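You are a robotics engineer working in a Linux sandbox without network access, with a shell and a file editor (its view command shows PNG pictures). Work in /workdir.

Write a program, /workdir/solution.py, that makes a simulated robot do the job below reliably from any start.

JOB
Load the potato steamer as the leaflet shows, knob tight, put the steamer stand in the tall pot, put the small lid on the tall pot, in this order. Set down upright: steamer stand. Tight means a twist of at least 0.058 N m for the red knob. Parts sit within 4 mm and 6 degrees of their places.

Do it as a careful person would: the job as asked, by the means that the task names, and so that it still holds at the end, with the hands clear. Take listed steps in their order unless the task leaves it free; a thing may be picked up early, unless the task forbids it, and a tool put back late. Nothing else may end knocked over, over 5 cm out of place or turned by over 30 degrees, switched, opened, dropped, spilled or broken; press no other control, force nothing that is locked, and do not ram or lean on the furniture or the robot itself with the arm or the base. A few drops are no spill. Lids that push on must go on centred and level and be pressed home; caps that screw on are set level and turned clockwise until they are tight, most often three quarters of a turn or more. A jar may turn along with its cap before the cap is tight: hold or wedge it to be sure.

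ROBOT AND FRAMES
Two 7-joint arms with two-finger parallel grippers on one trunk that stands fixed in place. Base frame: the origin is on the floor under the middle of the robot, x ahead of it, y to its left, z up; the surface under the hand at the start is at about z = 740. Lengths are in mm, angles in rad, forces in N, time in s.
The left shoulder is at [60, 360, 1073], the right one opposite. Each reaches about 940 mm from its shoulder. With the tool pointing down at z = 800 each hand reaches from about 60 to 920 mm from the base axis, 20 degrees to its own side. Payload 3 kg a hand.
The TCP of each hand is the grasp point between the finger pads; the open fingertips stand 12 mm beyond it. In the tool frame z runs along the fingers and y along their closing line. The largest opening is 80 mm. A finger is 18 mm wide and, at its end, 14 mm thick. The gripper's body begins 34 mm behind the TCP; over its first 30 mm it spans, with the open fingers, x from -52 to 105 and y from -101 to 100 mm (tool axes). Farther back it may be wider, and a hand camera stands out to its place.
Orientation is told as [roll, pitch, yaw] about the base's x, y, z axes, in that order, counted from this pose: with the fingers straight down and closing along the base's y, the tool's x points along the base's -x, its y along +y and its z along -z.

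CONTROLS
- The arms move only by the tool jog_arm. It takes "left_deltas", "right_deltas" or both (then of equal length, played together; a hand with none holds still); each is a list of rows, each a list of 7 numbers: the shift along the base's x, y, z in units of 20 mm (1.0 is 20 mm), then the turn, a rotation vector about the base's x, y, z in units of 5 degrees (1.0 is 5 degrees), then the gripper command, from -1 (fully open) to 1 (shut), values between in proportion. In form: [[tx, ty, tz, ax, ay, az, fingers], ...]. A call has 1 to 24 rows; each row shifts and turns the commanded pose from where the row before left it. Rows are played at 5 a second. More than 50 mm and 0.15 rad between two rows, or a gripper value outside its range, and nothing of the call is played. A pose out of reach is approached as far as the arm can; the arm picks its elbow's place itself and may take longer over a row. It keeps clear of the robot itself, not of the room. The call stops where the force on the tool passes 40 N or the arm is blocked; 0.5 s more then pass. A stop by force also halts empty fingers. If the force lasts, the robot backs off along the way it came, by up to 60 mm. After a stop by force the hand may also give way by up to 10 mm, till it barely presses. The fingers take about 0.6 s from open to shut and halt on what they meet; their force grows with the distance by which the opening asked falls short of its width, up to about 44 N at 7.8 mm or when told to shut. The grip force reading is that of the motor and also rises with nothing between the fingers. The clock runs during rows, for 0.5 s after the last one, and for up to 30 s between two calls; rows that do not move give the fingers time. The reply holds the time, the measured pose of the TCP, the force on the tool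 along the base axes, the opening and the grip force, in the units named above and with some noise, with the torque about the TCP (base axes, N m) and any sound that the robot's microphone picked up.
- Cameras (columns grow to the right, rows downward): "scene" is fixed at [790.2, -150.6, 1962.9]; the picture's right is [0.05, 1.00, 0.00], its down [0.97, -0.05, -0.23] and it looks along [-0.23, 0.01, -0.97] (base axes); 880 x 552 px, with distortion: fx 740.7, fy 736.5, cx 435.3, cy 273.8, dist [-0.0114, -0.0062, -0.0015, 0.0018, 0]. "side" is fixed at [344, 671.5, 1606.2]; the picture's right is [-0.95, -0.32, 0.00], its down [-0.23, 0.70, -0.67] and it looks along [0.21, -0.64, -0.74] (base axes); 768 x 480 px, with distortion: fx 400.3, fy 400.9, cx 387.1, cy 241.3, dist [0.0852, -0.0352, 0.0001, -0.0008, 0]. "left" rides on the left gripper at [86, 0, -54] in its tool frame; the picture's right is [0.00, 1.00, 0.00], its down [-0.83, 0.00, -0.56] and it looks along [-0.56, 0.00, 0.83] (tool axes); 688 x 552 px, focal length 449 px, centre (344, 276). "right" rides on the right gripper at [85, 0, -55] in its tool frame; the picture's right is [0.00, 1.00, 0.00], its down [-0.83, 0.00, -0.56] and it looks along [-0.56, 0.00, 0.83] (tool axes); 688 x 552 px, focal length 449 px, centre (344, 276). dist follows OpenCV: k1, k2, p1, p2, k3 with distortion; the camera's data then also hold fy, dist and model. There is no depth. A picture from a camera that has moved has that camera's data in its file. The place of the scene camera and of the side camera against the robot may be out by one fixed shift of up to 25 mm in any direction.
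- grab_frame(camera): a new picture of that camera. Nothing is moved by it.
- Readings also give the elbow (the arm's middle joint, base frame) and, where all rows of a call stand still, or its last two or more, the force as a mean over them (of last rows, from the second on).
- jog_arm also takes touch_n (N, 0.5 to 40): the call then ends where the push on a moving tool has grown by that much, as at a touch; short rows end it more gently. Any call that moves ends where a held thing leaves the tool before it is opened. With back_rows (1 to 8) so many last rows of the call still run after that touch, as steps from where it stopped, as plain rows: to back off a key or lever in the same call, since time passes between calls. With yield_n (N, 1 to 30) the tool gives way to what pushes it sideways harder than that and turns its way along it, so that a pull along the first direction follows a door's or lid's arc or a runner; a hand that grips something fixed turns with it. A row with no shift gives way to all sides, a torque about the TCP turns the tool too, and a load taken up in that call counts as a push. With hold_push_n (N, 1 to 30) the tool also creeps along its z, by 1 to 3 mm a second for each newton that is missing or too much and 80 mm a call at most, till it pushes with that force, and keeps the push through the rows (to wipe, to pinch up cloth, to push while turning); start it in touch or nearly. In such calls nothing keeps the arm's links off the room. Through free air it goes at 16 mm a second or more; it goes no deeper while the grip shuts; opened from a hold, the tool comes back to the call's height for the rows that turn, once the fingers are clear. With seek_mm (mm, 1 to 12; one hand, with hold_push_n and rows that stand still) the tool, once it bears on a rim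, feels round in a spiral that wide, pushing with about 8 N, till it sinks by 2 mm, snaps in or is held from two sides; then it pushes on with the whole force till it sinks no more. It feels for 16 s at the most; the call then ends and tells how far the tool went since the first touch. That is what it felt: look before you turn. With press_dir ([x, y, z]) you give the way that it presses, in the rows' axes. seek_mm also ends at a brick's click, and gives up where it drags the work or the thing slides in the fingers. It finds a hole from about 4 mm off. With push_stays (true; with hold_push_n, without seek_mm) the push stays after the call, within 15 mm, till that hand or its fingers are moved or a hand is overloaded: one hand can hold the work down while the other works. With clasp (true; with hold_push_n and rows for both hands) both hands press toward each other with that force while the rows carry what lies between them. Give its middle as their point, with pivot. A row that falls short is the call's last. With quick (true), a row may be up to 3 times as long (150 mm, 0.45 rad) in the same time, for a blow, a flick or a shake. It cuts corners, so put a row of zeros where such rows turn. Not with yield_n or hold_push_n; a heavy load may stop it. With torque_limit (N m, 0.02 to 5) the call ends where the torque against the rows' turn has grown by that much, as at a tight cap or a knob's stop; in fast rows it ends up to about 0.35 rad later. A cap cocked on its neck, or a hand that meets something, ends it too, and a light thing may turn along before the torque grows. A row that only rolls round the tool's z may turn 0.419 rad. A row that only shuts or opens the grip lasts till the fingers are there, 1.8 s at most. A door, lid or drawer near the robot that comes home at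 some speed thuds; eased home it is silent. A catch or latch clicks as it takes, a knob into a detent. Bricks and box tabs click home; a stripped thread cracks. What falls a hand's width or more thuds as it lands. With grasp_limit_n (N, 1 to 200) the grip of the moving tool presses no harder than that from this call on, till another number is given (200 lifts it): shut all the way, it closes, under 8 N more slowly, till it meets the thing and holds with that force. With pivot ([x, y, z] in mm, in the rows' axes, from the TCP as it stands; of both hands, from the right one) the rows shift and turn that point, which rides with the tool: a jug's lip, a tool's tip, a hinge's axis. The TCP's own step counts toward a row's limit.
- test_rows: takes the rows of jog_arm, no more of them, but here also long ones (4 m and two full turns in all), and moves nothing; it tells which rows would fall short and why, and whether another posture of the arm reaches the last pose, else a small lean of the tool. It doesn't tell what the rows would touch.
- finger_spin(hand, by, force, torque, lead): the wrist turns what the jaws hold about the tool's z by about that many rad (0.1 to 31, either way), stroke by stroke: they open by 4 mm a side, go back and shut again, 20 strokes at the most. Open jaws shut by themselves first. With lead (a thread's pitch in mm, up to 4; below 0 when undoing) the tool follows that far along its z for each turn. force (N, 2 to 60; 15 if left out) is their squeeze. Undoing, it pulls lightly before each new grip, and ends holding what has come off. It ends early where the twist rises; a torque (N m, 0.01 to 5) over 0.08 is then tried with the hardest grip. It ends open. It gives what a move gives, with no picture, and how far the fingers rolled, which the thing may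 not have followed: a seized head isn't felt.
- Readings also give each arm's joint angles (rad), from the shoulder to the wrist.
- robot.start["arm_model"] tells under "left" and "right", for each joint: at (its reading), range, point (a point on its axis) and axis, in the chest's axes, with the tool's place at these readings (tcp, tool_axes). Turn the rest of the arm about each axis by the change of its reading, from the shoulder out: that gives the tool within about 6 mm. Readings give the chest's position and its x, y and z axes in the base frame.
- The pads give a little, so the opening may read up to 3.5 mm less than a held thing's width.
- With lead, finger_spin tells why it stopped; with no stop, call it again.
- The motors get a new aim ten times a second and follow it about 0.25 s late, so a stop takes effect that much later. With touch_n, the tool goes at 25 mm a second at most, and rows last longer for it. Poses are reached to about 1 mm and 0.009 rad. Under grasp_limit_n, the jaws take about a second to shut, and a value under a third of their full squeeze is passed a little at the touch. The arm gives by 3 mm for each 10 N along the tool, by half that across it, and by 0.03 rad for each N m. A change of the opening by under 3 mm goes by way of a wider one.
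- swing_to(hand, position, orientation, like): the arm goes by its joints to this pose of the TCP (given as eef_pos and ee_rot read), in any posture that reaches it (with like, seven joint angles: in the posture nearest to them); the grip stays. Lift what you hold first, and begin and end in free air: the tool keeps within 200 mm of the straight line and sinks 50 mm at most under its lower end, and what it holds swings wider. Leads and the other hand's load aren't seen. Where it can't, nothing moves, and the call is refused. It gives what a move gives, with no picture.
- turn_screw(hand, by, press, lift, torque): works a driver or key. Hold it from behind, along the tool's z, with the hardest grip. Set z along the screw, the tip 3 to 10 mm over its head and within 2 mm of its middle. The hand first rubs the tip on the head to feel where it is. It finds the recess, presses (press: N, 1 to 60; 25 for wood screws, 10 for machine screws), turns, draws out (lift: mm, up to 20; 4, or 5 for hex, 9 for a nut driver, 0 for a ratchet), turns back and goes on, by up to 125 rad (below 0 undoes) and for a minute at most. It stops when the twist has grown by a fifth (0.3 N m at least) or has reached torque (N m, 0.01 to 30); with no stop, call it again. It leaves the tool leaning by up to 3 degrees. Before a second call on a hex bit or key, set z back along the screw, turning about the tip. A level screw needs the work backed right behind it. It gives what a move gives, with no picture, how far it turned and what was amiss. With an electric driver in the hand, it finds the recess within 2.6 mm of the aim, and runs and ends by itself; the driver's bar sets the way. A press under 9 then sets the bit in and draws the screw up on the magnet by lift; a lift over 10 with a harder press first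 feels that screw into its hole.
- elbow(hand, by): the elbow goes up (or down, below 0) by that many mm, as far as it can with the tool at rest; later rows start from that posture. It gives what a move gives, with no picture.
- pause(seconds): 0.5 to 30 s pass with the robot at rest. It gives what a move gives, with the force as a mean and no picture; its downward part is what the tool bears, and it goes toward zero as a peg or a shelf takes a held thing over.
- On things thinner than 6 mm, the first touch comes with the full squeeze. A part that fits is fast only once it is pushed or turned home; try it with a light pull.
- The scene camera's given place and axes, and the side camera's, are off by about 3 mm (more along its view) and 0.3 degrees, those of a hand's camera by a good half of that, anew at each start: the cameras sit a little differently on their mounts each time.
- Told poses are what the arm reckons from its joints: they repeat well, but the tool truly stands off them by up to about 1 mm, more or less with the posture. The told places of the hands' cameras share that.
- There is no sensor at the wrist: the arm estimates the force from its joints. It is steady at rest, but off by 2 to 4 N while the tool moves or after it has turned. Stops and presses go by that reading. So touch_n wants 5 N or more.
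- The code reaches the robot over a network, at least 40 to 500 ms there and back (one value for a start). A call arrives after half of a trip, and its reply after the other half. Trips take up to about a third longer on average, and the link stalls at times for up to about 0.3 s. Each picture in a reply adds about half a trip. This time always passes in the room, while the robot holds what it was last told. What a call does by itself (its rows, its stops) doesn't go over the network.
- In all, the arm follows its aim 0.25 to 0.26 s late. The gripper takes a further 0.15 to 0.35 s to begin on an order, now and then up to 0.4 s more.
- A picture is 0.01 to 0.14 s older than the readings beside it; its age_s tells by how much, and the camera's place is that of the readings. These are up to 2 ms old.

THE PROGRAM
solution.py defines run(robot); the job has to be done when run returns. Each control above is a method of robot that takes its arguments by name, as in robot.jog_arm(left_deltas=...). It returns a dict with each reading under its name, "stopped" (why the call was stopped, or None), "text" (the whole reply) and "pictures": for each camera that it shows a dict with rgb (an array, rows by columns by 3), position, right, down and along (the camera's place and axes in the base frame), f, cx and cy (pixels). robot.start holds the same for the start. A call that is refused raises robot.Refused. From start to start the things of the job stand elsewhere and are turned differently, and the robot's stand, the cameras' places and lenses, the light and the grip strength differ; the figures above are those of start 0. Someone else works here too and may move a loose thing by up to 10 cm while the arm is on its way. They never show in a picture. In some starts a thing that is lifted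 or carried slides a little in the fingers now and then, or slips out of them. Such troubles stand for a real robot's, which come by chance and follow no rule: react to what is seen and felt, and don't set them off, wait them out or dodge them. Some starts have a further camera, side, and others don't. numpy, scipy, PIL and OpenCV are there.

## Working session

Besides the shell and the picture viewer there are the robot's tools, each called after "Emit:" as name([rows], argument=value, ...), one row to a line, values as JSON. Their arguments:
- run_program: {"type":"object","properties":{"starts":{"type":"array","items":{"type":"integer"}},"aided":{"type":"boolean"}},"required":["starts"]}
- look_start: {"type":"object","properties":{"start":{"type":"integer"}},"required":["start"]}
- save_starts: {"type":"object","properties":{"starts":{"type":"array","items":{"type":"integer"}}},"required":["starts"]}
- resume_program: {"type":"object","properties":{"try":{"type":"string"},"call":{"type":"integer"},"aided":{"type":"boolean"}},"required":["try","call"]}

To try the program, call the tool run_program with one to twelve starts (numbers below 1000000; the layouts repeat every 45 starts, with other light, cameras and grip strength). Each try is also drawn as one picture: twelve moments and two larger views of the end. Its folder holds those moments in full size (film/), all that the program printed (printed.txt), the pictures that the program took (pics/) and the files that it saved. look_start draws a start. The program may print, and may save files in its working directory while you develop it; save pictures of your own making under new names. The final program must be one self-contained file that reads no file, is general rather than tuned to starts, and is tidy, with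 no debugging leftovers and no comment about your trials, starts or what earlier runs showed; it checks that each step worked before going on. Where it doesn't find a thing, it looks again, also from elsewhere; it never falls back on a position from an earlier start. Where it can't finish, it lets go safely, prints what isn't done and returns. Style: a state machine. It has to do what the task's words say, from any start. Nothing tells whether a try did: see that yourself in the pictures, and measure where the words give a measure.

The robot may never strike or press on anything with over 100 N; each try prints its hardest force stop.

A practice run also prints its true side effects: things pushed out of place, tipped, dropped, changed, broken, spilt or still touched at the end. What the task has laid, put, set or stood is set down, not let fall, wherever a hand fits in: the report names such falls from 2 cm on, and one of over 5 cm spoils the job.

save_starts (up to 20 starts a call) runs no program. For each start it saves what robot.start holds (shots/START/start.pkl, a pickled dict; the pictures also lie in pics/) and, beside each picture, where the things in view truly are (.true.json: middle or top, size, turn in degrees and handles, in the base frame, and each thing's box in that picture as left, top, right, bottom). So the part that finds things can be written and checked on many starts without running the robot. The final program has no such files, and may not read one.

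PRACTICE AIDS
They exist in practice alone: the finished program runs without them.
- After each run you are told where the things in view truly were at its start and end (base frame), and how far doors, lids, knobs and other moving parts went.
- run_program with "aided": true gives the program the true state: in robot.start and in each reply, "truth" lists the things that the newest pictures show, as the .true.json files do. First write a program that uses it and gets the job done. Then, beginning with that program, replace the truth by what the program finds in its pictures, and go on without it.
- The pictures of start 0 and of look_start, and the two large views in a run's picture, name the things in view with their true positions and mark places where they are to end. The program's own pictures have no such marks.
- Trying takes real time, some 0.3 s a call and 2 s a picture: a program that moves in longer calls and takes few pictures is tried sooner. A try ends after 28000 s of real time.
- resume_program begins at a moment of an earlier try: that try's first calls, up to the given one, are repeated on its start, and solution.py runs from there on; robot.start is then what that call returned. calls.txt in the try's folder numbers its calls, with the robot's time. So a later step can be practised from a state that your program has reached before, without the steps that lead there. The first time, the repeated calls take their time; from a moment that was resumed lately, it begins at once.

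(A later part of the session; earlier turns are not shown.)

View /workdir/v/b.png

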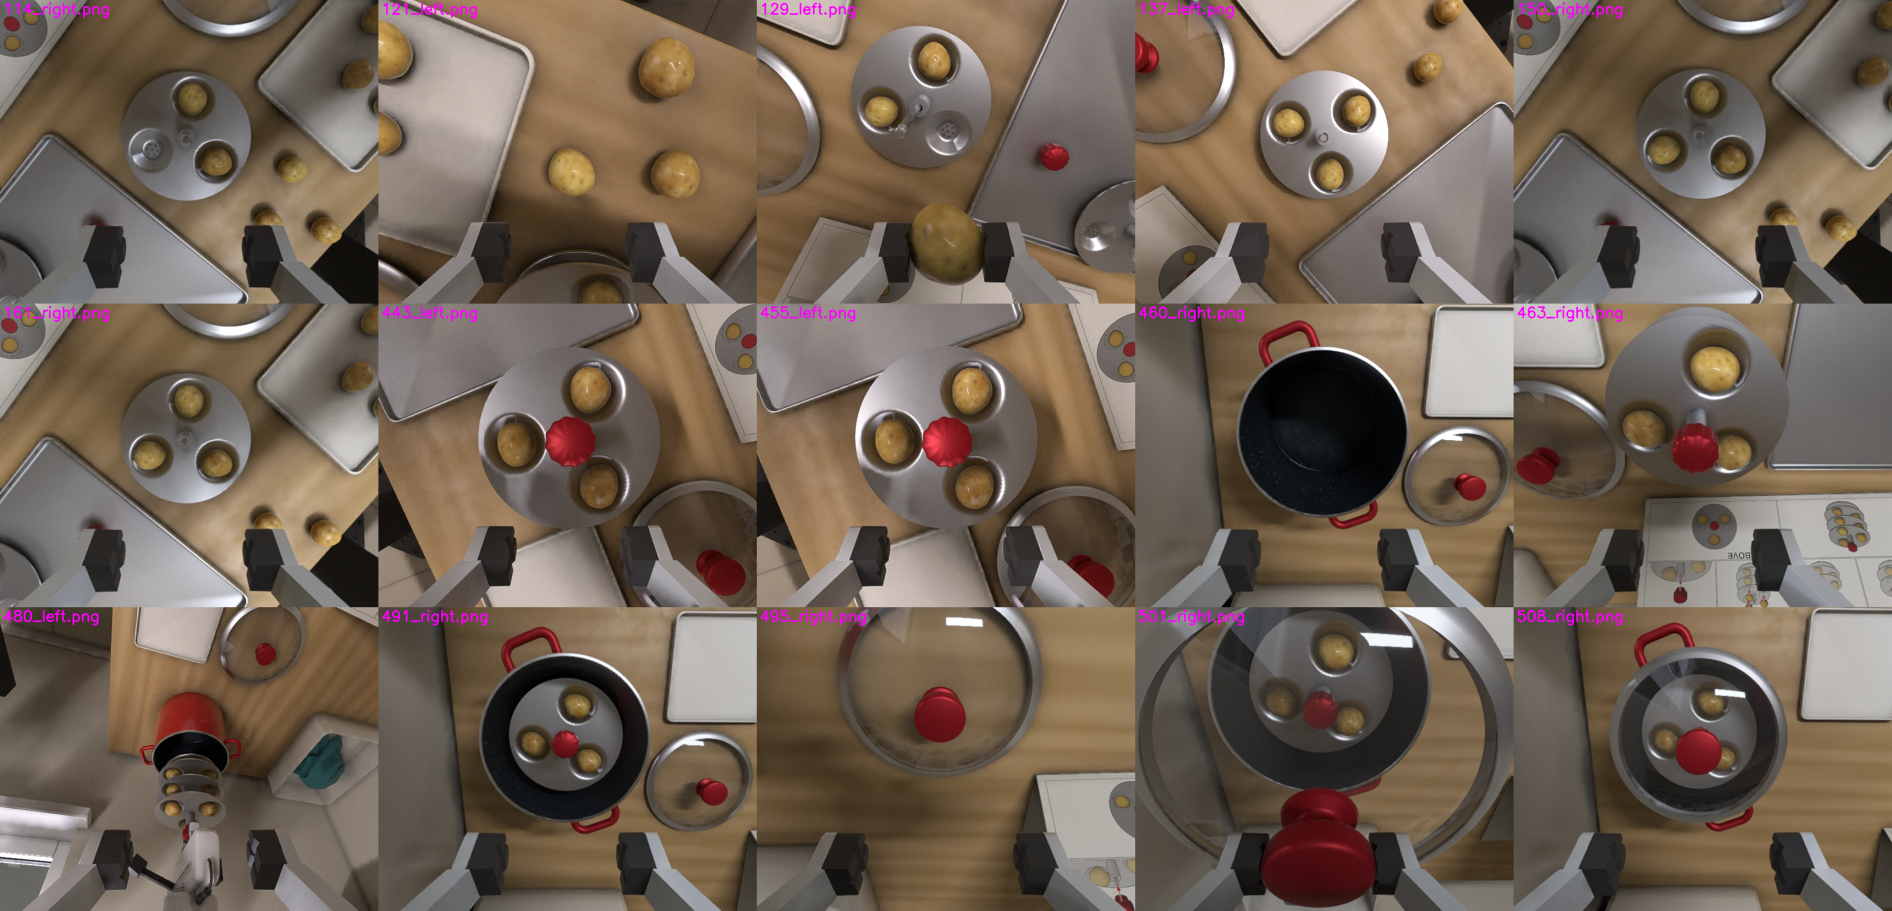

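View /workdir/v/a.png

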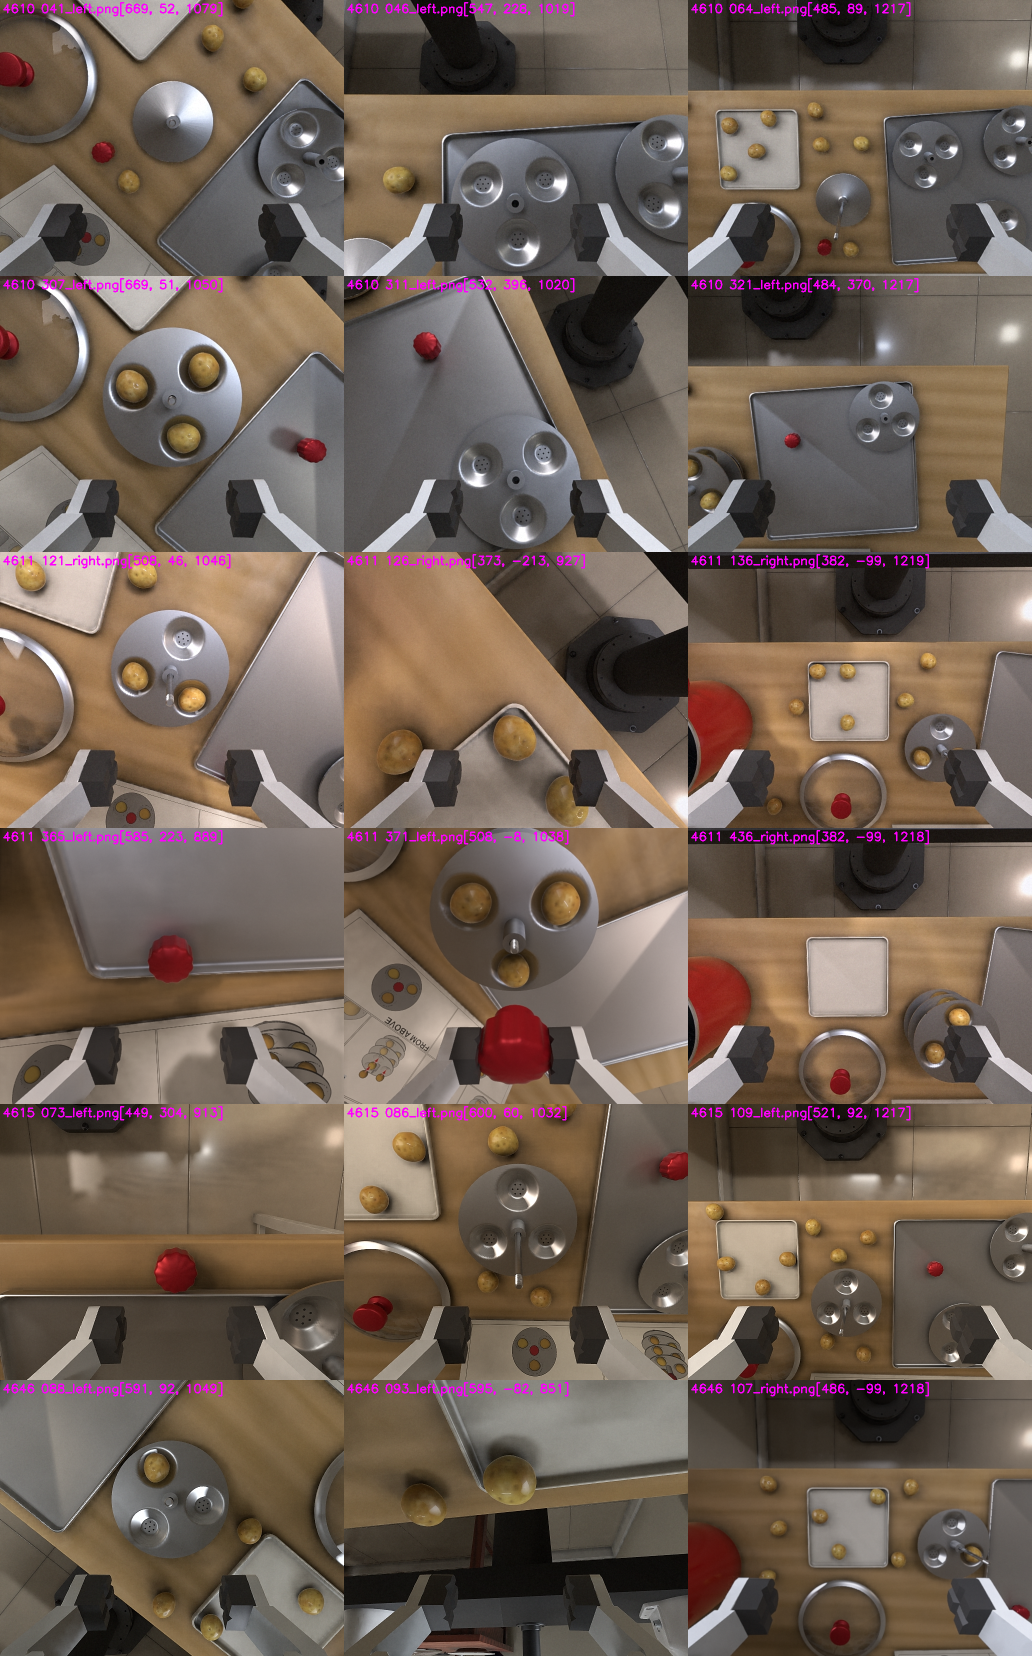

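```bash
cd /workdir && cmp solution.py final_v4.py && python -c "import ast;ast.parse(open('solution.py').read());print('clean build')" && grep -nE "pickle|open\(|truth|RESUME|imwrite|TODO" solution.py; grep -n -i -E "left the tool|thud|fell" runs/056_start4610/calls.txt runs/056_start4610/printed.txt | cut -c1-260; sed -n '43,50p' runs/056_start4610/calls.txt | cut -c1-200; cat runs/056_start46*/printed.txt | sort | uniq -c | sort -rn | cut -c1-140
```

```text
clean build
43 89.1 s jog_arm
44 92.3 s jog_arm
45 93.4 s pause
46 93.5 s grab_frame
47 94.7 s pause
48 94.8 s grab_frame
49 97.0 s jog_arm
50 98.0 s pause
     10 The steamer is loaded and in the pot, and the lid is on.
      2 The knob is tight, with a twist of about 0.14 N m.
      2 Could not take a potato: the fingers met something beside the potato.
      2 Could not put the plate on the rod: the thing slipped out of the fingers.
      1 The knob is tight, with a twist of about 0.34 N m.
      1 The knob is tight, with a twist of about 0.28 N m.
      1 The knob is tight, with a twist of about 0.26 N m.
      1 The knob is tight, with a twist of about 0.19 N m.
      1 The knob is tight, with a twist of about 0.17 N m.
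      1 The knob is tight, with a twist of about 0.15 N m.
      1 The knob is tight, with a twist of about 0.13 N m.
      1 The knob is tight, with a twist of about 0.12 N m.
      1 Could not shift a potato to the middle of its cup: the fingers shut to 0 mm, not 31 mm.
      1 Could not set the knob on the rod: the knob does not go onto the rod.
```

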